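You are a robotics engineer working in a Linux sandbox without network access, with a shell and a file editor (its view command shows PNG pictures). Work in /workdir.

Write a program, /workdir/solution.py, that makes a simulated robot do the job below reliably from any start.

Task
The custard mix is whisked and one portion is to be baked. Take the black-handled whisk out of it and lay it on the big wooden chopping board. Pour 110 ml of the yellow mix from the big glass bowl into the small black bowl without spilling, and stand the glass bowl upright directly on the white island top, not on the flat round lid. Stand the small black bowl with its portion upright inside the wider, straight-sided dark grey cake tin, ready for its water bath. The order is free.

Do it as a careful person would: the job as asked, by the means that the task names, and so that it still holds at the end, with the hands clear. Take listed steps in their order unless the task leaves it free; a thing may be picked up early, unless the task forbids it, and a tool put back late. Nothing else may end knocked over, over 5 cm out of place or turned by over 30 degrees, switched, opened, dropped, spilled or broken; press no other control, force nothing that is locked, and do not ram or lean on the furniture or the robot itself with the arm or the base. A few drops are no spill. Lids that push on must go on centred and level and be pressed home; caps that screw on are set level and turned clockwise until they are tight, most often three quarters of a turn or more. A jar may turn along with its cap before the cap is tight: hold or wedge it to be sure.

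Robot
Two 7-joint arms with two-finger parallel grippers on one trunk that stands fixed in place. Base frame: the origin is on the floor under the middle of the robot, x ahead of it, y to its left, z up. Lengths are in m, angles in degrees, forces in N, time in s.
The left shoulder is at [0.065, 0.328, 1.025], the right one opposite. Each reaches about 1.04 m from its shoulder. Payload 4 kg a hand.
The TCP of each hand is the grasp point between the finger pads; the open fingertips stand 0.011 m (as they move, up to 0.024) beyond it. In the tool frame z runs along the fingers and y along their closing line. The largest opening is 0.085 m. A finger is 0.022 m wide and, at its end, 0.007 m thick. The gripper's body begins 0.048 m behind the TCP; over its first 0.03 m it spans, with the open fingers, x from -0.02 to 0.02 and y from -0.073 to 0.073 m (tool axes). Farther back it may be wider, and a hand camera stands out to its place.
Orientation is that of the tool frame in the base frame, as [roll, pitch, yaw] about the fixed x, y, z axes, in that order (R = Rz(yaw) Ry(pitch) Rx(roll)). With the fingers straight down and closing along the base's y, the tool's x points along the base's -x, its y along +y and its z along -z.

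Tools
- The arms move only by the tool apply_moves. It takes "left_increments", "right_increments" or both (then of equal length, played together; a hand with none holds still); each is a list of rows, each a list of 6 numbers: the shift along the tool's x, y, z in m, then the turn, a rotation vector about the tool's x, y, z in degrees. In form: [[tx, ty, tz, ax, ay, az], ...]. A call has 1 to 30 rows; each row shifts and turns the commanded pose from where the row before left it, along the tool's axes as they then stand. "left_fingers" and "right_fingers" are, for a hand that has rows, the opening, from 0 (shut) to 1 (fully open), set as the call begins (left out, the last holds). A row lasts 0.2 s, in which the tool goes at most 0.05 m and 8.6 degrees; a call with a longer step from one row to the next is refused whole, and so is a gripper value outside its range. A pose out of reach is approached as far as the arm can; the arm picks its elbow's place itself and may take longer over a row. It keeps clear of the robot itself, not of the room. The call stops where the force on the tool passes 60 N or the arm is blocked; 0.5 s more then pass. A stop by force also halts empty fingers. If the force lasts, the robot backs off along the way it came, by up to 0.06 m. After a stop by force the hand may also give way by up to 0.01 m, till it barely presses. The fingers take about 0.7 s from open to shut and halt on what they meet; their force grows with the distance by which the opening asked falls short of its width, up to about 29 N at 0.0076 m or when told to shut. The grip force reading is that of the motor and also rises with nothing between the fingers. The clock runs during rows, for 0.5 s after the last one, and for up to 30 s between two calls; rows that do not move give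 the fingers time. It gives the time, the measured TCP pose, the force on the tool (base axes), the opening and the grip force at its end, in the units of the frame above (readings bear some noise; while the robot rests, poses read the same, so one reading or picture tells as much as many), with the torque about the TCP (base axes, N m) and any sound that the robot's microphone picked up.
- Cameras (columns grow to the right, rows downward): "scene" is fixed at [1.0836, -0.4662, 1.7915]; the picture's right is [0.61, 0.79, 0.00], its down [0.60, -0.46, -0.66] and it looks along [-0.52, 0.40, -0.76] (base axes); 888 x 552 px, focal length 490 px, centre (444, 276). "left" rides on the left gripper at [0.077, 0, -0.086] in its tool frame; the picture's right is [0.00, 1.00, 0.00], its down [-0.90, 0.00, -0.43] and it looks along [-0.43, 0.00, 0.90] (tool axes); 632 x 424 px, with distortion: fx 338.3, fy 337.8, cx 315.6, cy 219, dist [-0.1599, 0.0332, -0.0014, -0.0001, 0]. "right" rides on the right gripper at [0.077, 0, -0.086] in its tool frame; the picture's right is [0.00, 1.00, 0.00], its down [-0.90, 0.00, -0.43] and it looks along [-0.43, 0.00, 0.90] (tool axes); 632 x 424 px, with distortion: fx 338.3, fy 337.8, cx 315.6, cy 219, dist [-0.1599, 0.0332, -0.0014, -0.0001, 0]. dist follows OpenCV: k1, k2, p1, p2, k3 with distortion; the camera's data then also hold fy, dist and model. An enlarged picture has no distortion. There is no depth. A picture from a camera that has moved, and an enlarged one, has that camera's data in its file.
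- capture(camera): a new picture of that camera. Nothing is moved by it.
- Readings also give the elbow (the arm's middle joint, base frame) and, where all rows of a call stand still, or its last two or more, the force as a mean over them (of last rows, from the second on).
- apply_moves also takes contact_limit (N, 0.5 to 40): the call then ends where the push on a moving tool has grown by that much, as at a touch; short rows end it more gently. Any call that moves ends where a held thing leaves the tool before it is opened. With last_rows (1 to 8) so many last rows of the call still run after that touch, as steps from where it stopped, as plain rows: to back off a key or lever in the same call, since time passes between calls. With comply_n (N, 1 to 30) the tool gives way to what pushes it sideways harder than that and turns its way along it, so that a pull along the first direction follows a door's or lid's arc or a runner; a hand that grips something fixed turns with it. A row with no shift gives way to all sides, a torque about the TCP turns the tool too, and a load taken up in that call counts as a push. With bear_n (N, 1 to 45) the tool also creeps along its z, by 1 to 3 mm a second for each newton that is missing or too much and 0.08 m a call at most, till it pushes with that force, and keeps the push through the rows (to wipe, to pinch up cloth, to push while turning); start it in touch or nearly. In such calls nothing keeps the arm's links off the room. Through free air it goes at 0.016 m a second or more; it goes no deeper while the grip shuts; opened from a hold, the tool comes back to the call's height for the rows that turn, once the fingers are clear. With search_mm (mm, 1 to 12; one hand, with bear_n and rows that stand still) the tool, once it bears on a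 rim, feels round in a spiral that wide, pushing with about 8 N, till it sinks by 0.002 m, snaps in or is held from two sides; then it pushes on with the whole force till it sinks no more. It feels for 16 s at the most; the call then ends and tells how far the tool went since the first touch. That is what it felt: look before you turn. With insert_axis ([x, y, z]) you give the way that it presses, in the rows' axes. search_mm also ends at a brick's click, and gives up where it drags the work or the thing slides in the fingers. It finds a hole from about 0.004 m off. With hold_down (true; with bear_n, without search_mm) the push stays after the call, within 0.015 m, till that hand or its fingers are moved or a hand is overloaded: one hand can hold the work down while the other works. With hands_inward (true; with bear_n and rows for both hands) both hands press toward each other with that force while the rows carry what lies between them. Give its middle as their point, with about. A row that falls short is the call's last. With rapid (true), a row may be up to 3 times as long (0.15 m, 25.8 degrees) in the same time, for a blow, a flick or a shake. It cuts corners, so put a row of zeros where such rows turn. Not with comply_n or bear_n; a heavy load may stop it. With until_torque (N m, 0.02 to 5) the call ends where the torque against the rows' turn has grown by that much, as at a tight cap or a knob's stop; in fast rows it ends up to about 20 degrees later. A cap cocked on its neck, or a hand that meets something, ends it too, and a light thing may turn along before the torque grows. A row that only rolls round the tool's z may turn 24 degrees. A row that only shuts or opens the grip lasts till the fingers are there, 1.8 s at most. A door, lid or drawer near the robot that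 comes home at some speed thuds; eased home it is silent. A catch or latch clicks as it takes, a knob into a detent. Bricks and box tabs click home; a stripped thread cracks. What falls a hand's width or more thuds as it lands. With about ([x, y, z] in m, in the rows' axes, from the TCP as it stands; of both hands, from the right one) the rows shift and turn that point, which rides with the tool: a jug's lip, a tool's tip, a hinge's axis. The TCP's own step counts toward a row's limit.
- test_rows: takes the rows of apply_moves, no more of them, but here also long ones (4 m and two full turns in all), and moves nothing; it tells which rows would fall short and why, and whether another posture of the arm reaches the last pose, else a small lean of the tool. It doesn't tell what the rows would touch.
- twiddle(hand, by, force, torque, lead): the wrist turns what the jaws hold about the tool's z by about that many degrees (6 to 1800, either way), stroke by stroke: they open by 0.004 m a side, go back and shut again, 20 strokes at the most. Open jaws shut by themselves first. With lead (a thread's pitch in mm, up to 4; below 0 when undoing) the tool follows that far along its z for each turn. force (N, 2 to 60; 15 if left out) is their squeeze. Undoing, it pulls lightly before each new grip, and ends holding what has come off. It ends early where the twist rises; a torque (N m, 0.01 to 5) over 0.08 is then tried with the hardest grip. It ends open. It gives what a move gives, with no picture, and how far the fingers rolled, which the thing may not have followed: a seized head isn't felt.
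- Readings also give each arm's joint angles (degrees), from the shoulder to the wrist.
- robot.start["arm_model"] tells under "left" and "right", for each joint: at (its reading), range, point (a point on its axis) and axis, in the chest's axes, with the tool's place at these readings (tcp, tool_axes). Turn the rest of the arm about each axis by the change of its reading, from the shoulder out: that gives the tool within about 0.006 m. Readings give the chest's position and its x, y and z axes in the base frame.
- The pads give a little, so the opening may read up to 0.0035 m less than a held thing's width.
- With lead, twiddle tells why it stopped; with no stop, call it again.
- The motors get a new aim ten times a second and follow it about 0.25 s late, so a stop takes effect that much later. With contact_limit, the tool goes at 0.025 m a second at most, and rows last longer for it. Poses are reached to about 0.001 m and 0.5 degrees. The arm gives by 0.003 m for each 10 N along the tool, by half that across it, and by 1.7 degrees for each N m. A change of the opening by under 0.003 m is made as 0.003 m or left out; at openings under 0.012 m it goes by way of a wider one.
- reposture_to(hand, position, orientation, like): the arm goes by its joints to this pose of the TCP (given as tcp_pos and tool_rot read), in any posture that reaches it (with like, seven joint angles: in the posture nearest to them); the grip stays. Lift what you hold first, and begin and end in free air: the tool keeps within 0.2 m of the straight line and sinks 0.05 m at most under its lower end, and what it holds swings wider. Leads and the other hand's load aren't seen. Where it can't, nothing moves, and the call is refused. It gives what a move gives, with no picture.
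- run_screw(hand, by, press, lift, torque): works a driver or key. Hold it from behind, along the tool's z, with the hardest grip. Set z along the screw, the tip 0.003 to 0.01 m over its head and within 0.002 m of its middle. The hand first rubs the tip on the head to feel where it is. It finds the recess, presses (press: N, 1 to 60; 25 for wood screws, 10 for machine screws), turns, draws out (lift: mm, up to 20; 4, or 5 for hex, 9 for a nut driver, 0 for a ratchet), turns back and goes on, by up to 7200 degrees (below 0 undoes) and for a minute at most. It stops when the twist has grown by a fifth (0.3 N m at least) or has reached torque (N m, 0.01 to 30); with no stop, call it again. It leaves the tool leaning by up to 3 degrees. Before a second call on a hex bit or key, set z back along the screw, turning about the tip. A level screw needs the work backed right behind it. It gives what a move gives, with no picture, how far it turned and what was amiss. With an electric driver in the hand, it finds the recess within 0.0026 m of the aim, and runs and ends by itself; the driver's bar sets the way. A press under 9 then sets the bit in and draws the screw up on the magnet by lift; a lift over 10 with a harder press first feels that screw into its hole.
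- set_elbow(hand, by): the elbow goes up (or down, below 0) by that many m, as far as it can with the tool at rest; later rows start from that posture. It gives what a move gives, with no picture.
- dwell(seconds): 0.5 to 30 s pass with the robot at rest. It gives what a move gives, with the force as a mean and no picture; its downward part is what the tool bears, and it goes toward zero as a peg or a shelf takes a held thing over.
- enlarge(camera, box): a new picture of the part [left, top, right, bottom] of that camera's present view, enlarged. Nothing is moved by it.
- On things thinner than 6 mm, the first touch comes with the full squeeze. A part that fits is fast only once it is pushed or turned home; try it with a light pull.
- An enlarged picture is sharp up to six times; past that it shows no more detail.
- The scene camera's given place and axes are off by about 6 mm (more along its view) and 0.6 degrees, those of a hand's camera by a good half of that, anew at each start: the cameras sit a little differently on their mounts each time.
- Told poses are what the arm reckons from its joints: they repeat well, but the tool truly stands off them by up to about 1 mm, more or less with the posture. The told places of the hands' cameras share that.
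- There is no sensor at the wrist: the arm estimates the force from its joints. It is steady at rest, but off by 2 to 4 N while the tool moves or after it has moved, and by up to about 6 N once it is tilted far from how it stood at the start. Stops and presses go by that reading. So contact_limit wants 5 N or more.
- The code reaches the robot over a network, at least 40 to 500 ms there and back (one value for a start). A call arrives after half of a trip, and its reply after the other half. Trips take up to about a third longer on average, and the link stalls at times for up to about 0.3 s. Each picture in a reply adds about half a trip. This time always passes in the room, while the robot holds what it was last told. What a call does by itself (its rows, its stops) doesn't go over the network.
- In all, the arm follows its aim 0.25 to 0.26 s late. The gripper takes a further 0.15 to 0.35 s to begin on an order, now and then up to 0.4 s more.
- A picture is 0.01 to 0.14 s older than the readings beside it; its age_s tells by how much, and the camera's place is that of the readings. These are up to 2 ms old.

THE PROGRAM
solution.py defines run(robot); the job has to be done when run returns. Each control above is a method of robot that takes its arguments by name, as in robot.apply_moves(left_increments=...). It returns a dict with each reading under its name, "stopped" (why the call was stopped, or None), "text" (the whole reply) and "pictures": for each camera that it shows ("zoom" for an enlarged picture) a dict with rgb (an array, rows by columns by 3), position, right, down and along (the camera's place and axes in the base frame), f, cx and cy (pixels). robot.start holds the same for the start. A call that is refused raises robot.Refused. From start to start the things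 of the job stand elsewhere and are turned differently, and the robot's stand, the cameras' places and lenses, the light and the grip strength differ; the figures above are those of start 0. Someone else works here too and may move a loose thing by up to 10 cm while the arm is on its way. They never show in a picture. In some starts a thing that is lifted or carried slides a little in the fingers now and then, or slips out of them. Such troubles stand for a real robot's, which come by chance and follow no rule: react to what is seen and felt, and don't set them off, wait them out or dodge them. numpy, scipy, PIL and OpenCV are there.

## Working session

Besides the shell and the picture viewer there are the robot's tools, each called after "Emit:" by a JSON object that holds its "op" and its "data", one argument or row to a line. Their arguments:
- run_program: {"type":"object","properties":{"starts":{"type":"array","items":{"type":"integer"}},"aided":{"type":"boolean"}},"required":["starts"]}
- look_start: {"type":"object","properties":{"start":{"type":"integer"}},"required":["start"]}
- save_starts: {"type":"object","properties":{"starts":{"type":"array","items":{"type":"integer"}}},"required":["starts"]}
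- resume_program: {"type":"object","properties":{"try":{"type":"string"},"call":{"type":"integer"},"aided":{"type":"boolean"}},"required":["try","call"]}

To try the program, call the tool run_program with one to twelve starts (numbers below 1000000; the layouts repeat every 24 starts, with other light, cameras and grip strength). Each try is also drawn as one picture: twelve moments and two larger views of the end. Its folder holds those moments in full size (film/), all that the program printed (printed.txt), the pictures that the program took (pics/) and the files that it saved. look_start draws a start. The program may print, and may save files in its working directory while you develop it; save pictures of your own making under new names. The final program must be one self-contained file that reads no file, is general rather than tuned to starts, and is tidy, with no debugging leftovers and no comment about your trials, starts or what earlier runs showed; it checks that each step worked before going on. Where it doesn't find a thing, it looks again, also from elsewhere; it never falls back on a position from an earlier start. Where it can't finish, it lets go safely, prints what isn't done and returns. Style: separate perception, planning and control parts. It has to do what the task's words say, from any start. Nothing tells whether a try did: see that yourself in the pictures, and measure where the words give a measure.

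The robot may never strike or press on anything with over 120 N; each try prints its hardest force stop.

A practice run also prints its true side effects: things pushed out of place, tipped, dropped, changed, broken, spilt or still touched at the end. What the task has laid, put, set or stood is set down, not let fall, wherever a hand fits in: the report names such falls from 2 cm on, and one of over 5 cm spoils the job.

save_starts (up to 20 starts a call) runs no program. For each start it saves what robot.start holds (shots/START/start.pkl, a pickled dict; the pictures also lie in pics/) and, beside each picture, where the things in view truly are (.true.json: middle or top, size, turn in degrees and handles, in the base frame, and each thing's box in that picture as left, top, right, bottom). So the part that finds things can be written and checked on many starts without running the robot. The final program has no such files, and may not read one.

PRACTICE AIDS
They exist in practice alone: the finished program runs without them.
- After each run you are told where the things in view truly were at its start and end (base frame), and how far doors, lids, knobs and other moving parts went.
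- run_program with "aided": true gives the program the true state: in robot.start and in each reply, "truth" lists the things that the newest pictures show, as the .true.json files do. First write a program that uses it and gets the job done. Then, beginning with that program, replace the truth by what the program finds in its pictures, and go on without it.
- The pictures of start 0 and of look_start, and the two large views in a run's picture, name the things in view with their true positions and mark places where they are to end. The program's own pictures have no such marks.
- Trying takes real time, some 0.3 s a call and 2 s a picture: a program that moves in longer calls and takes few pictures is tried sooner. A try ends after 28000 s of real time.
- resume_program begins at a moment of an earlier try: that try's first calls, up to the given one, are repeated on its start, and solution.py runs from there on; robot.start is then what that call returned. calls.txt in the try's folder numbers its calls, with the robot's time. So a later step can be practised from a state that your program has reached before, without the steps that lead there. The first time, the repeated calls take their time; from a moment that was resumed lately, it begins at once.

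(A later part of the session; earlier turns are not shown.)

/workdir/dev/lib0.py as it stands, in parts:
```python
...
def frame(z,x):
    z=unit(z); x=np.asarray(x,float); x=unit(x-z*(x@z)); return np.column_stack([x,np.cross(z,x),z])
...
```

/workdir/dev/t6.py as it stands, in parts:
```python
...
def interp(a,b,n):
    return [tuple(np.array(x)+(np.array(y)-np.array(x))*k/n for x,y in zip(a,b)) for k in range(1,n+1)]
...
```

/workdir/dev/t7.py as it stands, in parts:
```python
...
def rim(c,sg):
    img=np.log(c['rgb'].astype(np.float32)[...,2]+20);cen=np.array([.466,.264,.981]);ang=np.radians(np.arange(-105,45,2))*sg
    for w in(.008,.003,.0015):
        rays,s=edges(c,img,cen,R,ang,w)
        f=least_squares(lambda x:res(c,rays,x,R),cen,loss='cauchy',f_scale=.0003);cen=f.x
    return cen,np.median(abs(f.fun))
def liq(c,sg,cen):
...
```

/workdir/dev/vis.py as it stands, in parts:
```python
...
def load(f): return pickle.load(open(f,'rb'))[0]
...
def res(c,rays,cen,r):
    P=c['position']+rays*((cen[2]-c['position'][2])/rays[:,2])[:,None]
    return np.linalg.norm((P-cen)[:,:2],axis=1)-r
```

```bash
cd /workdir; for r in 003 004 005 006 007; do echo $r; ls -l --time-style=full-iso runs/${r}_start0/*.pkl runs/${r}_start0/solution.py | awk 'NF>8{print substr($7,1,8),$9}' | sort | sed 's/runs.*start0.//;s/.pkl//' | tr '\n' ' '; echo; done
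```

```text
003
04:29:02 solution.py 04:29:08 w_pre 04:29:28 w_held 04:29:46 w_up 04:30:11 w_over 04:30:26 w_down 04:30:39 w_rel 04:30:51 g0 04:30:56 g1 04:31:02 g2 04:31:10 g3 04:31:24 k0 04:31:28 k1 04:31:47 k_side 
004
04:33:59 solution.py 04:36:15 pre 04:36:38 held 04:36:45 up0.005 04:36:53 up0.01 04:37:00 up0.02 04:37:07 up0.04 04:37:42 dw0 04:38:18 dw1 04:38:21 held2 
005
04:43:24 solution.py 04:44:28 preL 04:44:31 preR 04:44:47 held 04:44:59 up1 04:45:10 upL 04:45:13 upR 04:45:43 over 04:46:13 t24 04:46:21 t24L 04:46:32 t24R 
006
04:50:40 solution.py 04:54:45 L26a 04:56:33 L26b 04:56:42 R26b 04:57:24 L27a 04:59:51 L27b 05:00:05 R27b 05:01:23 L28a 05:02:09 L28b 05:02:12 R28b 05:03:21 L29a 05:06:36 L29b 05:06:40 R29b 05:08:11 L30a 05:12:21 L30b 05:12:41 R30b 05:14:25 L31a 05:18:42 L31b 05:19:02 R31b 05:20:51 L32a 05:24:17 L32b 05:24:31 R32b 05:26:05 L33a 05:29:56 L33b 05:30:17 R33b 05:32:14 L34a 05:36:12 L34b 05:36:28 R34b 05:37:59 L35a 05:42:14 L35b 05:42:36 R35b 05:44:46 L36a 05:49:23 L36b 05:49:46 R36b 05:51:54 L37a 05:56:09 L37b 05:56:26 R37b 05:58:01 L38a 06:02:35 L38b 06:02:57 R38b 06:05:04 L39a 06:09:25 L39b 06:09:34 R39b 06:11:06 L40a 06:14:55 L40b 06:15:09 R40b 06:17:40 Lend 06:17:52 Rend 06:18:05 end 
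007
06:24:48 solution.py 06:28:43 S26a 06:30:51 S28a 06:34:59 S30a 06:37:45 S31a 06:43:28 S32a 06:47:41 Lend 
```

```bash
cd /workdir; cat > dev/t9.py <<'E'
src=open('dev/t7.py').read().split('for n in [')[0];exec(src)
from scipy.spatial.transform import Rotation as Rot
def rw(z): return np.interp(z,[-.048,-.044,-.040,0],[.040,.049,.0532,.0627])
def V(z):
    zz=np.linspace(-.048,z,100);return np.trapezoid(np.pi*rw(zz)**2,zz)*1e6
print(V(-.034))
for t in range(28,41):
    o=[]
    for n,sg in((f'L{t}a',1),(f'L{t}b',1),(f'R{t}b',-1)):
        c,tr,st=pickle.load(open(f'runs/006_start0/{n}.pkl','rb'));cen,e=rim(c,sg);rays,x0=liq(c,sg,cen)
        z=least_squares(lambda x:res(c,rays,cen+x[0]*Z,rw(x[0])),[x0[0]],loss='cauchy',f_scale=.0005).x[0]
        M=np.column_stack([c['right'],c['down'],c['along']])
        if t==28 and n[-1]=='b' or n=='L28a': globals()['M0'+n[0]]=M
        o.append(f"{V(z):6.1f} rot {28+Rot.from_matrix(M@globals()['M0'+n[0]].T).as_rotvec(degrees=True)[1]:.2f}")
    print(t,*o)
E
python3 dev/t9.py; sed -n 40,47p runs/006_start0/calls.txt | tr '\n' ';'
```

```text
112.59063670656444
28  -16.8 rot 28.00  -18.0 rot 28.00   36.4 rot 28.00
29 -192.2 rot 29.08  -27.5 rot 29.03  -26.8 rot 29.15
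30    9.0 rot 29.87   45.1 rot 29.86   48.2 rot 29.97
31   50.6 rot 30.83   79.1 rot 30.78   79.4 rot 30.96
32   92.1 rot 31.59  116.4 rot 31.58  113.6 rot 31.76
33  124.6 rot 32.74  143.3 rot 32.74  142.8 rot 32.90
34  151.3 rot 33.72  175.2 rot 33.71  170.8 rot 33.84
35  177.7 rot 34.74  201.5 rot 34.75  199.1 rot 34.82
36  207.5 rot 35.63  225.9 rot 35.62  225.0 rot 35.69
37  228.7 rot 36.75  252.3 rot 36.75  251.1 rot 36.80
38  255.2 rot 37.73  281.2 rot 37.72  277.6 rot 37.78
39  282.0 rot 38.80  294.6 rot 38.82  295.5 rot 38.84
40  304.8 rot 39.79  308.4 rot 39.78  318.9 rot 39.74
40 85.3 s apply_moves;41 85.6 s enlarge;42 90.4 s dwell;43 90.7 s enlarge;44 91.1 s enlarge;45 93.1 s apply_moves;46 93.4 s enlarge;47 98.2 s dwell;
```

```bash
mkdir -p /workdir/src; cd /workdir; cat > src/0_head.py <<'E'
"""Portion the custard: whisk onto the board, 110 ml into the black bowl, both bowls put down.

The glass bowl is too heavy for one pinch on its rim, so both hands carry and tip it, while the
cameras that ride on them watch the level rise in the black bowl.
Poses are 4 x 4 matrices in the base frame; lengths are in m, angles in degrees, volumes in ml.
"""
from collections import namedtuple
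from functools import cached_property

import cv2
import numpy as np
from scipy.ndimage import gaussian_filter1d
from scipy.optimize import least_squares
from scipy.spatial.transform import Rotation

# ======================================================================================
# The things of the job, and geometry
# ======================================================================================

PORTION = 110.0
TOP = 0.910                   # height of the island top
HEADROOM = 1.41               # joints stay below this over the island, where the lamp hangs
HANDS = ("left", "right")
UP = np.array([0.0, 0.0, 1.0])

# Round vessels: (radius, height over the foot) along the outside and the inside, from foot to rim.
Vessel = namedtuple("Vessel", "name outside inside")
GLASS = Vessel("glass bowl",
               np.array([(0.045, 0.0), (0.065, 0.013), (0.078, 0.025), (0.088, 0.035), (0.098, 0.05),
                         (0.106, 0.07), (0.111, 0.086), (0.1168, 0.091)]),
               np.array([(0.035, 0.004), (0.05, 0.008), (0.062, 0.015), (0.075, 0.025), (0.084, 0.035),
                         (0.094, 0.05), (0.102, 0.07), (0.107, 0.085), (0.112, 0.093)]))
BLACK = Vessel("black bowl",
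               np.array([(0.041, 0.0), (0.054, 0.028), (0.0634, 0.070)]),
               np.array([(0.040, 0.022), (0.049, 0.026), (0.0530, 0.030), (0.0624, 0.070)]))
TIN = Vessel("cake tin",
             np.array([(0.101, 0.0), (0.1045, 0.074)]),
             np.array([(0.095, 0.004), (0.098, 0.074)]))
LID_RADIUS, LID_FLOOR = 0.134, 0.003
BOARD_SIZE, BOARD_TOP = (0.304, 0.404), TOP + 0.05
HANDLE_LENGTH, HANDLE_WIDTH = 0.112, 0.030
WHISK_MIDDLE = 0.088          # from the middle of the handle to the middle of the whisk


class Trouble(Exception):
    """A step could not be done."""


def rim_of(vessel):
    """Radius and height of a vessel's rim."""
    return vessel.outside[-1]


def unit(vector):
    vector = np.asarray(vector, float)
    return vector / np.linalg.norm(vector, axis=-1, keepdims=True)


def radial(azimuth):
    """Level unit vectors at the given azimuths."""
    angle = np.radians(azimuth)
    return np.stack([np.cos(angle), np.sin(angle), np.zeros_like(angle)], -1)


def azimuth_of(vector):
    return float(np.degrees(np.arctan2(vector[1], vector[0])))


def level_distance(a, b):
    return np.linalg.norm(np.asarray(a)[..., :2] - np.asarray(b)[..., :2], axis=-1)


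def turn(vector):
    return Rotation.from_rotvec(np.asarray(vector, float), degrees=True).as_matrix()


def turn_vector(matrix):
    return Rotation.from_matrix(matrix).as_rotvec(degrees=True)


def tipped(heading, tilt):
    """Axes that face along the heading and are tipped forward by the tilt."""
    return turn([0, 0, heading]) @ turn([0, tilt, 0])


def axes_from(z_axis, x_axis):
    z_axis = unit(z_axis)
    x_axis = unit(x_axis - z_axis * (x_axis @ z_axis))
    return np.column_stack([x_axis, np.cross(z_axis, x_axis), z_axis])


def pose_of(position, axes=None):
    pose = np.eye(4)
    pose[:3, 3] = position
    if axes is not None:
        pose[:3, :3] = axes
    return pose


def shifted(pose, shift):
    return pose_of(pose[:3, 3] + shift, pose[:3, :3])


def carried(pose, points):
    """Points given in a pose's frame, in the base frame."""
    return np.asarray(points) @ pose[:3, :3].T + pose[:3, 3]


def pose_gap(a, b):
    """Distance and angle between two poses."""
    return np.linalg.norm(a[:3, 3] - b[:3, 3]), np.linalg.norm(turn_vector(a[:3, :3].T @ b[:3, :3]))


def blend(a, b, share):
    step = turn_vector(a[:3, :3].T @ b[:3, :3])
    return pose_of(a[:3, 3] + share * (b[:3, 3] - a[:3, 3]), a[:3, :3] @ turn(share * step))


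def rim_frame(vessel, foot, heading=0.0):
    """Pose of the middle of the rim of a vessel that stands upright on the given foot point."""
    return pose_of(foot + rim_of(vessel)[1] * UP, tipped(heading, 0.0))


def tilt_of(pose):
    return float(np.degrees(np.arccos(np.clip(pose[2, 2], -1.0, 1.0))))


def volume_below(vessel, level, tilt=0.0):
    """What a tipped vessel holds under a level, given as a height over the middle of its rim."""
    heights = np.linspace(vessel.inside[0, 1], vessel.inside[-1, 1], 400)
    radii = np.interp(heights, vessel.inside[:, 1], vessel.inside[:, 0])
    angle = np.radians(max(tilt, 0.2))
    shore = ((heights - rim_of(vessel)[1]) * np.cos(angle) - level) / np.sin(angle)
    share = np.clip(shore / radii, -1.0, 1.0)
    areas = radii ** 2 * (np.arccos(share) - share * np.sqrt(1.0 - share ** 2))
    return float(areas.sum() * (heights[1] - heights[0]) * 1e6)

E
cat > src/1_perception.py <<'E'

# ======================================================================================
# Perception: from pictures to places and levels
# ======================================================================================

WORK_AREA = (np.array([0.22, -0.62]), np.array([1.05, 0.62]))


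def ramp(values, low, high):
    return np.clip((values - low) / (high - low), 0.0, 1.0)


class View:
    """A picture with its camera model. Whatever is hidden or outside the picture reads as NaN."""

    def __init__(self, picture, fingers=()):
        self.rgb = np.asarray(picture["rgb"], np.float32)
        self.origin = np.asarray(picture["position"], float)
        self.axes = np.array([picture["right"], picture["down"], picture["along"]], float)
        self.focal = np.array([picture["f"], picture.get("fy", picture["f"])], float)
        self.centre = np.array([picture["cx"], picture["cy"]], float)
        self.dist = np.asarray(picture.get("dist", np.zeros(5)), float)
        self.size = np.array(self.rgb.shape[1::-1])
        self.hidden = np.zeros(self.rgb.shape[:2], np.uint8)
        for corners in fingers:
            pixels = self.project(corners, clip=True)
            cv2.fillConvexPoly(self.hidden, cv2.convexHull(pixels.round().astype(np.int32)), 1)

    def project(self, points, clip=False):
        local = (np.asarray(points, float) - self.origin) @ self.axes.T
        flat = local[..., :2] / np.maximum(local[..., 2:], 1e-3)
        spread = (flat ** 2).sum(-1, keepdims=True)
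        k1, k2, p1, p2, k3 = self.dist
        near = np.minimum(spread, 2.2)
        skew = 2 * flat.prod(-1, keepdims=True) * [p1, p2] + (near + 2 * flat ** 2) * [p2, p1]
        bent = flat * (1 + near * (k1 + near * (k2 + near * k3))) + np.where(spread < 2.2, skew, 0.0)
        pixels = self.centre + self.focal * bent
        return np.clip(pixels, -1e4, 1e4) if clip else np.where(local[..., 2:] > 0.01, pixels, -1e4)

    def rays(self, pixels):
        matrix = np.array([[self.focal[0], 0, self.centre[0]], [0, self.focal[1], self.centre[1]], [0, 0, 1]])
        flat = cv2.undistortPoints(np.asarray(pixels, float).reshape(-1, 1, 2), matrix, self.dist)[:, 0]
        return unit(np.column_stack([flat, np.ones(len(flat))]) @ self.axes)

    def sample(self, image, points):
        pixels = np.clip(self.project(points), -1e4, 1e4).astype(np.float32)
        shape = pixels.shape[:-1]
        pixels = pixels.reshape(-1, shape[-1], 2)
        values = cv2.remap(image, pixels, None, cv2.INTER_LINEAR, borderMode=cv2.BORDER_CONSTANT,
                           borderValue=float("nan"))
        return values.reshape(shape)

    def masked(self, image):
        return np.where(self.hidden, np.nan, image).astype(np.float32)

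    @cached_property
    def smooth(self):
        return cv2.GaussianBlur(self.rgb, (0, 0), 0.8) + 1.0

    @cached_property
    def white(self):
        """Brightness of the lit island top."""
        return float(np.percentile(self.smooth[::4, ::4].max(-1), 92))

    @cached_property
    def light(self):
        """Logarithm of the brightness, 0 for the lit island top."""
        return self.masked(np.log((self.smooth.max(-1) + 10.0) / (self.white + 10.0)))

    @cached_property
    def shade(self):
        """Like light, but from all three colours, which shows clear glass against a glaring top."""
        return self.masked(np.log((self.smooth.mean(-1) + 10.0) / (self.white + 10.0)))

    @cached_property
    def yellow(self):
        red, green, blue = cv2.split(self.smooth)
        return self.masked(ramp(green / red, 0.58, 0.66) * ramp(blue / green, 0.70, 0.50)
                           * ramp(red / self.white, 0.25, 0.40))

    @cached_property
    def wood(self):
        red, green, blue = cv2.split(self.smooth)
        return self.masked(ramp(green / red, 0.70, 0.64) * ramp(blue / green, 0.62, 0.52)
                           * ramp(red / self.white, 0.22, 0.32))

    @cached_property
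    def busy(self):
        """Strength of the edges, per pixel."""
        shade = np.log(cv2.GaussianBlur(self.smooth.mean(-1), (0, 0), 0.8) + 10.0)
        return self.masked(np.hypot(cv2.Sobel(shade, -1, 1, 0), cv2.Sobel(shade, -1, 0, 1)) / 8.0)

    @cached_property
    def bare(self):
        """1 where the picture shows plain white top."""
        pale = self.smooth.min(-1) > np.maximum(0.38 * self.white, 0.62 * self.smooth.max(-1))
        return self.masked(pale & (np.nan_to_num(self.busy, nan=1.0) < 0.035))


def finger_corners(tool, opening):
    """Corners of a box around each finger of a hand."""
    gap = opening / 2
    tip = 0.029 - 0.013 * (opening / 0.085) ** 2
    outline = [(0.014, gap - 0.004, tip), (0.014, gap + 0.015, tip), (0.016, gap - 0.004, tip - 0.05),
               (0.016, gap + 0.024, tip - 0.04)]
    links = [(0.016, gap - 0.004, tip - 0.05), (0.024, gap + 0.02, tip - 0.04), (0.024, 0.078, -0.05),
             (0.024, 0.0, -0.05)]
    return [carried(tool, [(end * x, side * y, z) for x, y, z in part for end in (-1, 1)])
            for side in (-1, 1) for part in (outline, links)]


def grid_over(area, step, height):
    xs, ys = (np.arange(low, high + step / 2, step) for low, high in zip(*area))
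    return np.stack([*np.meshgrid(xs, ys, indexing="ij"), np.full((len(xs), len(ys)), height)], -1)


def area_around(point, reach):
    return WORK_AREA if point is None else (point[:2] - reach, point[:2] + reach)


def mean_seen(values, unseen):
    """Mean along the last axis, with a fixed value for what is out of sight."""
    return np.nan_to_num(values, nan=unseen).mean(-1)


def best_of(places, scores):
    index = np.unravel_index(np.argmax(scores), scores.shape)
    return places[index].copy(), float(scores[index])


# ---- rims ----------------------------------------------------------------------------

def rim_rays(view, image, rim, radius, azimuths, reach, least):
    """Rays to the edge near a circle where the image gets brighter outward."""
    offsets = np.linspace(-reach, reach, 41)
    spokes = radial(azimuths)
    profile = view.sample(image, carried(rim, (radius + offsets)[:, None] * spokes[:, None]))
    width = max(1.0, 0.0004 / (offsets[1] - offsets[0]))
    slope = np.nan_to_num(gaussian_filter1d(profile, width, axis=1, order=1, mode="nearest"))
    peak = slope[:, 1:-1].argmax(1) + 1
    rows = np.arange(len(peak))
    before, top, after = (slope[rows, peak + k] for k in (-1, 0, 1))
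    fine = np.clip(0.5 * (before - after) / np.minimum(before - 2 * top + after, -1e-9), -1, 1)
    found = offsets[peak] + fine * (offsets[1] - offsets[0])
    strong = top / (offsets[1] - offsets[0]) * 0.001 > least
    return (carried(rim, (radius + found)[:, None] * spokes) - view.origin)[strong]


def plane_radius(origin, rays, rim):
    """How far from the middle of a rim the rays cross its plane."""
    normal, offset = rim[:3, 2], rim[:3, 3] - origin
    return np.linalg.norm(rays * ((offset @ normal) / (rays @ normal))[..., None] - offset, axis=-1)


def fit_rim(sights, radius, place, slack, reaches, least):
    """Fit a circle to its edges in one or more views.

    sights are (view, image, azimuths); place makes the circle's pose of the unknowns, which start at
    zero and are expected within slack. Returns the pose and the share of the edge that agrees with it.
    """
    slack = np.asarray(slack, float)
    unknowns = np.zeros(len(slack))
    for reach in reaches:
        rim = place(unknowns * slack)
        edges = [(view.origin, rim_rays(view, image, rim, radius, azimuths, reach, least))
                 for view, image, azimuths in sights]

        def misfit(trial):
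            pose = place(trial * slack)
            gaps = [plane_radius(origin, rays, pose) - radius for origin, rays in edges]
            return np.concatenate([*gaps, 0.0005 * trial]) * 1000.0

        fit = least_squares(misfit, unknowns, loss="cauchy", f_scale=max(0.4, reach * 120), max_nfev=25)
        unknowns = fit.x
    agreeing = np.sum(np.abs(fit.fun[:-len(slack)]) < 1.3)
    return place(unknowns * slack), agreeing / max(1, sum(len(azimuths) for _, _, azimuths in sights))


# ---- the dark vessels ----------------------------------------------------------------

def outline_of(view, vessel, feet, azimuths):
    """Outline of upright vessels as seen in the plane of their rim, and where the rim itself forms it."""
    spokes = radial(azimuths)
    radii, heights = vessel.outside.T
    eye = view.origin[2] - feet.reshape(-1, 3)[0, 2]
    scales = (eye - heights[-1]) / (eye - heights)
    middles = view.origin + scales[:, None] * (feet[..., None, :] + heights[:, None] * UP - view.origin)
    widest = (middles @ spokes.T + (scales * radii)[:, None]).argmax(-2)
    middle = np.take_along_axis(middles, widest[..., None], axis=-2)
    return middle + (scales * radii)[widest][..., None] * spokes, widest == len(radii) - 1


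def spot_dark_vessel(view, vessel, area, floor=TOP, step=0.008):
    """Likeliest foot point of a dark vessel within an area, and a score from 0 to 1."""
    feet = grid_over(area, step, floor)
    azimuths = np.arange(0.0, 360.0, 12.0)
    outline, _ = outline_of(view, vessel, feet, azimuths)
    margin = step * radial(azimuths)
    outer, inner = view.sample(view.light, outline + margin), view.sample(view.light, outline - margin)
    deeper = view.sample(view.light, outline - 1.8 * margin)
    dark = ramp(np.fmax(inner, deeper), -0.45, -0.75)
    return best_of(feet, mean_seen(ramp(outer - inner, 0.1, 0.5) * dark, 0.15))


def fit_dark_rim(view, vessel, rim, slack, reaches=(0.010, 0.004, 0.002)):
    """Refine the place of a dark vessel's rim; slack tells how far it may be off along x, y and z."""
    azimuths = np.arange(0.0, 360.0, 3.0)
    radius, height = rim_of(vessel)
    _, against_top = outline_of(view, vessel, rim[:3, 3] - height * UP, azimuths)
    return fit_rim([(view, view.light, azimuths[against_top])], radius,
                   lambda shift: pose_of(rim[:3, 3] + shift), slack, reaches, 0.08)


def find_dark_vessel(view, vessel, near=None, reach=0.15, floor=TOP):
    """Foot point of the black bowl or the cake tin, or None."""
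    foot, score = spot_dark_vessel(view, vessel, area_around(near, reach), floor)
    if score < 0.4:
        return None
    rim, agreeing = fit_dark_rim(view, vessel, rim_frame(vessel, foot), (0.02, 0.02, 1e-5))
    return np.append(rim[:2, 3], floor) if agreeing > 0.3 else None


# ---- the glass bowl ------------------------------------------------------------------

def spot_custard(view, area):
    """Middle of the round yellow pool in the glass bowl, and a score from 0 to 1."""
    places = grid_over(area, 0.008, TOP + 0.04)
    spokes = radial(np.arange(0.0, 360.0, 20.0))
    pool = np.concatenate([radius * spokes for radius in (0.03, 0.055, 0.072)])
    around = np.concatenate([radius * spokes for radius in (0.10, 0.125)])
    inside = mean_seen(view.sample(view.yellow, places[..., None, :] + pool), 0.3)
    outside = mean_seen(view.sample(view.yellow, places[..., None, :] + around), 0.15)
    return best_of(places, inside - outside)


def fit_standing_glass(view, foot, reach):
    """Foot point of the upright glass bowl by its rim, looked for near a guess, and the share seen."""
    radius, height = rim_of(GLASS)
    azimuths = np.arange(0.0, 360.0, 3.0)
    spokes = radial(azimuths)
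    rims = grid_over(area_around(foot, reach), 0.002, foot[2] + height)
    outer, band, inner = (view.sample(view.shade, rims[..., None, :] + (radius + offset) * spokes)
                          for offset in (0.003, -0.002, -0.009))
    middle, _ = best_of(rims, mean_seen(ramp(outer - band, 0.0, 0.12) * (1 + ramp(inner - band, 0.0, 0.1)), 0.2))
    rim, agreeing = fit_rim([(view, view.shade, azimuths)], radius, lambda shift: pose_of(middle + shift),
                            (0.01, 0.01, 1e-5), (0.004, 0.003), 0.015)
    return np.append(rim[:2, 3], foot[2]), agreeing


def find_glass(view, near=None, reach=0.15, floor=TOP + LID_FLOOR):
    """Foot point of the glass bowl, or None."""
    pool, score = spot_custard(view, area_around(near, reach))
    if score < 0.35:
        return None
    foot, agreeing = fit_standing_glass(view, np.append(pool[:2], floor), 0.03)
    return foot if agreeing > 0.2 else None


def fit_held_glass(views, rim):
    """Pose of the glass bowl's rim between the two hands, from its front as their cameras see it."""
    arcs = {"left": np.arange(-75.0, 50.0, 2.0), "right": np.arange(-50.0, 75.0, 2.0)}
    sights = [(views[hand], views[hand].shade, arcs[hand]) for hand in HANDS]
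    radius = rim_of(GLASS)[0]
    pivot = pose_of([-0.028, 0.0, -0.008])

    def place(unknowns):
        return rim @ pivot @ pose_of(unknowns[:3], turn([*unknowns[3:], 0.0])) @ np.linalg.inv(pivot)

    def band_score(pose):
        total = 0.0
        for view, image, azimuths in sights:
            offsets = np.array([0.003, -0.002, -0.009])[:, None, None]
            outer, band, inner = view.sample(image, carried(pose, (radius + offsets) * radial(azimuths)))
            total += mean_seen(ramp(outer - band, 0.0, 0.12) * (1 + ramp(inner - band, 0.0, 0.1)), 0.0)
        return total

    trials = [np.array([0.0, 0.0, sink, 0.0, pitch]) for sink in (0.003, 0.0, -0.003, -0.006, -0.01)
              for pitch in np.arange(-9.0, 12.1, 1.0)]
    first = max(trials, key=lambda unknowns: band_score(place(unknowns)))
    return fit_rim(sights, radius, lambda unknowns: place(first + unknowns), (0.004, 0.002, 0.004, 2.0, 4.0),
                   (0.007, 0.004, 0.003), 0.015)


# ---- levels --------------------------------------------------------------------------

def shore_heights(view, image, vessel, rim, azimuths, least, cover=None):
    """Heights over the rim's middle at which the custard meets the wall, one for each clear azimuth."""
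    heights = np.arange(vessel.inside[0, 1], vessel.inside[-1, 1], 0.0002)
    radii = np.interp(heights, vessel.inside[:, 1], vessel.inside[:, 0])
    wall = carried(rim, radii[:, None] * radial(azimuths)[:, None] + (heights - rim_of(vessel)[1])[:, None] * UP)
    rays = wall - view.origin
    clear = plane_radius(view.origin, rays, rim) < vessel.inside[-1, 0] + 0.0005
    if cover is not None:
        clear &= plane_radius(view.origin, rays, cover) > rim_of(GLASS)[0] + 0.005
    profile = np.where(clear, view.sample(image, wall), np.nan)
    fall = np.nan_to_num(-gaussian_filter1d(profile, 3.0, axis=1, order=1, mode="nearest")) * 7.5
    peak = fall.argmax(1)
    rows = np.arange(len(peak))
    below = view.sample(view.yellow, wall[rows, np.maximum(peak - 12, 0)])
    sound = (fall[rows, peak] > least) & (np.nan_to_num(below) > 0.5)
    return wall[rows, peak, 2][sound] - rim[2, 3]


def custard_in_glass(views, rim):
    """Volume of custard in the held glass bowl, or None."""
    arcs = {"left": np.arange(-50.0, 15.0, 2.0), "right": np.arange(-15.0, 50.0, 2.0)}
    shore = np.concatenate([shore_heights(views[hand], views[hand].yellow, GLASS, rim, arcs[hand], 0.25)
                            for hand in HANDS])
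    return volume_below(GLASS, np.median(shore), tilt_of(rim)) if len(shore) > 15 else None


def custard_in_black_bowl(view, rim, glass=None):
    """The black bowl's rim (None if it is not there) and what the bowl holds (None until the floor is covered)."""
    rim, agreeing = fit_dark_rim(view, BLACK, rim, (0.02, 0.02, 0.01))
    if agreeing < 0.3:
        return None, None
    red, green, blue = cv2.split(view.smooth)
    glow = view.masked(np.log(red + 0.5 * np.maximum(green - blue, 0.0) + 25.0))
    azimuths = azimuth_of(rim[:3, 3] - view.origin) + np.arange(-80.0, 80.1, 2.0)
    shore = shore_heights(view, glow, BLACK, rim, azimuths, 0.15, glass)
    if len(shore) < 12:
        return rim, None
    level = np.median(shore)
    close = shore[np.abs(shore - level) < 0.0012]
    return rim, volume_below(BLACK, close.mean()) if len(close) > max(9, 0.4 * len(shore)) else None


# ---- the board, the whisk and the free top -------------------------------------------

def find_board(view, near=None, reach=0.15, least=0.45):
    """Pose of the middle of the chopping board's top, with x across its short side, or None."""
    low, high = area_around(near, reach)
    step = 0.008
    half = np.linalg.norm(high - low) / 2 + 0.3
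    square = grid_over((np.full(2, -half), np.full(2, half)), step, 0.0)
    inner = tuple(int(side / step) // 2 * 2 + 1 for side in BOARD_SIZE[::-1])
    outer = tuple(cells + 12 for cells in inner)
    best = (least, None)
    for heading in np.arange(-90.0, 90.0, 3.0):
        axes = tipped(heading, 0.0)
        places = carried(pose_of(np.append((low + high) / 2, BOARD_TOP), axes), square)
        wood = np.nan_to_num(view.sample(view.wood, places), nan=0.3)
        on, around = (cv2.boxFilter(wood, -1, size, normalize=False) for size in (inner, outer))
        scores = on / np.prod(inner) - 0.5 * (around - on) / (np.prod(outer) - np.prod(inner))
        within = np.all((places[..., :2] >= low) & (places[..., :2] <= high), -1)
        middle, score = best_of(places, np.where(within, scores, 0.0))
        if score > best[0]:
            best = (score, pose_of(middle, axes))
    return best[1]


def dark_bars(view, darkest, distance):
    """Thick, dark, oblong blobs: the rays to the two ends of each, and its width as an angle."""
    dark = (np.nan_to_num(view.light, nan=0.0) < darkest).astype(np.uint8)
    size = int(0.016 * view.focal[0] / distance) // 2 * 2 + 1
    dark = cv2.morphologyEx(dark, cv2.MORPH_CLOSE, np.ones((5, 5), np.uint8))
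    dark = cv2.morphologyEx(dark, cv2.MORPH_OPEN, cv2.getStructuringElement(cv2.MORPH_ELLIPSE, (size, size)))
    bars = []
    for contour in cv2.findContours(dark, cv2.RETR_EXTERNAL, cv2.CHAIN_APPROX_NONE)[0]:
        pixels = contour[:, 0].astype(float)
        if pixels.min() < 2 or np.any(pixels.max(0) > view.size - 3):
            continue
        local = view.rays(pixels) @ view.axes.T
        flat = local[:, :2] / local[:, 2:]
        middle = flat.mean(0)
        along, across = np.linalg.svd(flat - middle, full_matrices=False)[2]
        length, width = (flat - middle) @ along, (flat - middle) @ across
        if np.ptp(length) > 1.8 * np.ptp(width):
            inset = 0.25 * np.ptp(width)
            ends = [np.append(middle + along * end, 1.0) for end in (length.min() + inset, length.max() - inset)]
            bars.append((unit(np.array(ends) @ view.axes), np.ptp(width)))
    return bars


def meeting_point(origins, rays):
    """The point nearest to two rays, and how far apart they pass."""
    depths = np.linalg.lstsq(np.column_stack([rays[0], -rays[1]]), origins[1] - origins[0], rcond=None)[0]
    points = [origin + depth * ray for origin, depth, ray in zip(origins, depths, rays)]
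    return (points[0] + points[1]) / 2, np.linalg.norm(points[0] - points[1])


def find_whisk(views, height):
    """Middle of the whisk's handle and the direction toward its wires, from two views; or None."""
    origins = [view.origin for view in views]
    best = (3.0, None)
    for darkest in (-0.75, -0.95, -1.15):
        first, second = (dark_bars(view, darkest, view.origin[2] - height) for view in views)
        for (rays_a, width), (rays_b, _) in ((a, b) for a in first for b in second):
            for rays_c in (rays_b, rays_b[::-1]):
                ends, gaps = zip(*(meeting_point(origins, pair) for pair in zip(rays_a, rays_c)))
                middle = (ends[0] + ends[1]) / 2
                thickness = width * ((middle - origins[0]) @ views[0].axes[2])
                misfit = np.linalg.norm([max(gaps) / 0.004, (thickness - HANDLE_WIDTH) / 0.005,
                                         (np.linalg.norm(ends[1] - ends[0]) + 0.012 - HANDLE_LENGTH) / 0.008])
                if misfit < best[0] and TOP < middle[2] < TOP + 0.22:
                    best = (misfit, (middle, unit(ends[1] - ends[0])))
    if best[1] is None:
        return None
    middle, axis = best[1]
    if abs(axis[2]) > 0.25:
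        return middle, -np.sign(axis[2]) * axis

    def wires(direction):
        places = middle + np.linspace(0.065, 0.11, 20)[:, None, None] * direction
        places = places + np.linspace(-0.012, 0.012, 25)[:, None] * unit(np.cross(UP, direction))
        return sum(np.nan_to_num(view.sample(view.busy, places), nan=0.03).max(1).mean() for view in views)

    return middle, max((axis, -axis), key=wires)


def clearance_map(views):
    """Places on the island top, and how far each is from anything that is not plain top."""
    step = 0.004
    places = grid_over((WORK_AREA[0], WORK_AREA[1] + [0.15, 0.0]), step, TOP)
    bare = np.any([np.nan_to_num(view.sample(view.bare, places)) > 0.5 for view in views], axis=0)
    count, labels, stats, _ = cv2.connectedComponentsWithStats((~bare).astype(np.uint8))
    bare |= (stats[:, cv2.CC_STAT_AREA] < 8)[labels]
    padded = np.pad(bare, 1).astype(np.uint8)
    return places, step * cv2.distanceTransform(padded, cv2.DIST_L2, 5)[1:-1, 1:-1]

E
cat > dev/pt.py <<'E'
import pickle,json,time,sys,glob
exec(open('src/0_head.py').read());exec(open('src/1_perception.py').read())
np.set_printoptions(suppress=True,precision=1,linewidth=170)
def tool(s,h): return pose_of(s[h+'_tcp_pos'],Rotation.from_euler('xyz',s[h+'_tool_rot'],degrees=True).as_matrix())
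def hv(p,s,h): return View(p,finger_corners(tool(s,h),s[h+'_grip_width']))
def err(a,b): return 'none' if a is None else str(((np.array(a)[:2]-np.array(b)[:2])*1e3).round().astype(int))
E
cat > dev/t10.py <<'E'
exec(open('dev/pt.py').read())
tiles=[]
for i in range(12):
    s=pickle.load(open(f'shots/{i}/start.pkl','rb'));T={x['name']:x.get('centre',x.get('top')) for x in json.load(open(f'shots/{i}/pics/000_scene.true.json'))['things']}
    v=View(s['pictures']['scene']);t=time.time();o=[]
    for V,n in((BLACK,'black bowl'),(TIN,'cake tin')):
        f,sc=spot_dark_vessel(v,V,WORK_AREA);r,ag=fit_dark_rim(v,V,rim_frame(V,f),(.02,.02,1e-5));o.append(f'{n} {sc:.2f} {ag:.2f} {err(r[:3,3],T[n])}')
    p,sc=spot_custard(v,WORK_AREA);f,ag=fit_standing_glass(v,np.append(p[:2],.913),.03);o.append(f"glass {sc:.2f} {err(p,T['glass mixing bowl'])} {ag:.2f} {err(f,T['glass mixing bowl'])}")
    B=find_board(v);o.append('board '+('none' if B is None else err(B[:3,3],T['big chopping board'])+' %.0f'%azimuth_of(B[:3,0])))
    L=hv(s['pictures']['left'],s,'left');o.append('Lblack '+err(find_dark_vessel(L,BLACK,np.array(T['black bowl'])+.03),T['black bowl']))
    print(i,*o,'%.1fs'%(time.time()-t),sep=' | ')
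    P,C=clearance_map([v]);tiles.append(np.clip(C*1700+40*(C>0),0,255).astype(np.uint8))
im=np.vstack([np.hstack(tiles[k:k+4]) for k in(0,4,8)])
out=[]
for f in('preL','upL'):
    p,t,s=pickle.load(open(f'runs/005_start0/{f}.pkl','rb'));v=hv(p,s,'left');a=p['rgb'].copy();a[...,2][v.hidden>0]=255;out.append(a)
s=pickle.load(open('shots/0/start.pkl','rb'));v=hv(s['pictures']['left'],s,'left');a=s['pictures']['left']['rgb'].copy();a[...,2][v.hidden>0]=255;out.append(a)
o=cv2.resize(np.hstack(out),(im.shape[1],280))
cv2.imwrite('dev/m.png',np.vstack([cv2.cvtColor(im,cv2.COLOR_GRAY2RGB),o])[...,::-1])
E
python3 dev/t10.py
```

```text
0 | black bowl 0.51 0.14 [-124  -61] | cake tin 0.96 0.92 [5 4] | glass 0.97 [-3 14] 0.51 [2 7] | board [1 4] 0 | Lblack [-1  1] | 2.8s
1 | black bowl 0.50 0.44 [-11 -15] | cake tin 0.97 0.97 [-11 -11] | glass 0.97 [-17  -2] 0.51 [-9 -9] | board [-5 -4] 0 | Lblack [3 1] | 2.9s
2 | black bowl 0.82 0.96 [  5 -21] | cake tin 0.92 1.00 [  5 -20] | glass 0.72 [ 15 -28] 0.28 [  9 -18] | board [ 11 -35] -3 | Lblack [-10  -5] | 4.0s
3 | black bowl 0.49 0.46 [-3 17] | cake tin 0.97 0.77 [ 0 20] | glass 0.96 [-7 24] 0.46 [-3 18] | board [ 2 12] -3 | Lblack [-2 -1] | 2.8s
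4 | black bowl 0.68 0.21 [ 9 13] | cake tin 0.90 1.00 [-3  4] | glass 0.75 [-3  6] 0.44 [-1 10] | board [ 1 13] -3 | Lblack [-4 -1] | 3.1s
5 | black bowl 0.71 0.52 [7 4] | cake tin 0.85 0.96 [9 2] | glass 0.92 [ 7 -8] 0.45 [ 9 -2] | board [19  6] 0 | Lblack [-5  2] | 3.2s
6 | black bowl 0.47 0.00 [-104  -56] | cake tin 0.99 0.94 [-6  7] | glass 0.92 [-7  6] 0.46 [-7  5] | board [-4  2] -3 | Lblack [-3 -1] | 2.8s
7 | black bowl 0.54 0.43 [-19  18] | cake tin 0.97 0.85 [-15  24] | glass 0.93 [-25  20] 0.37 [-15  16] | board [-3  6] -3 | Lblack [-5  4] | 2.6s
8 | black bowl 0.83 0.94 [-5  2] | cake tin 0.83 0.99 [-5 -3] | glass 0.79 [-15 -18] 0.60 [-8  3] | board [-12   3] -3 | Lblack [-7  1] | 2.8s
9 | black bowl 0.95 0.90 [-6  2] | cake tin 0.94 0.97 [-7  1] | glass 0.77 [-11  -2] 0.28 [-7  4] | board [-7 12] 0 | Lblack [-6 -2] | 2.6s
10 | black bowl 0.81 0.99 [-8 -9] | cake tin 0.93 1.00 [-6 -9] | glass 0.85 [-11 -26] 0.33 [ -8 -10] | board [ -7 -12] 0 | Lblack [-5 -3] | 2.8s
11 | black bowl 0.57 0.32 [  8 -22] | cake tin 0.96 0.86 [  5 -24] | glass 0.92 [ -9 -10] 0.40 [  5 -16] | board [ 2 -9] -3 | Lblack [-5  3] | 2.6s
```

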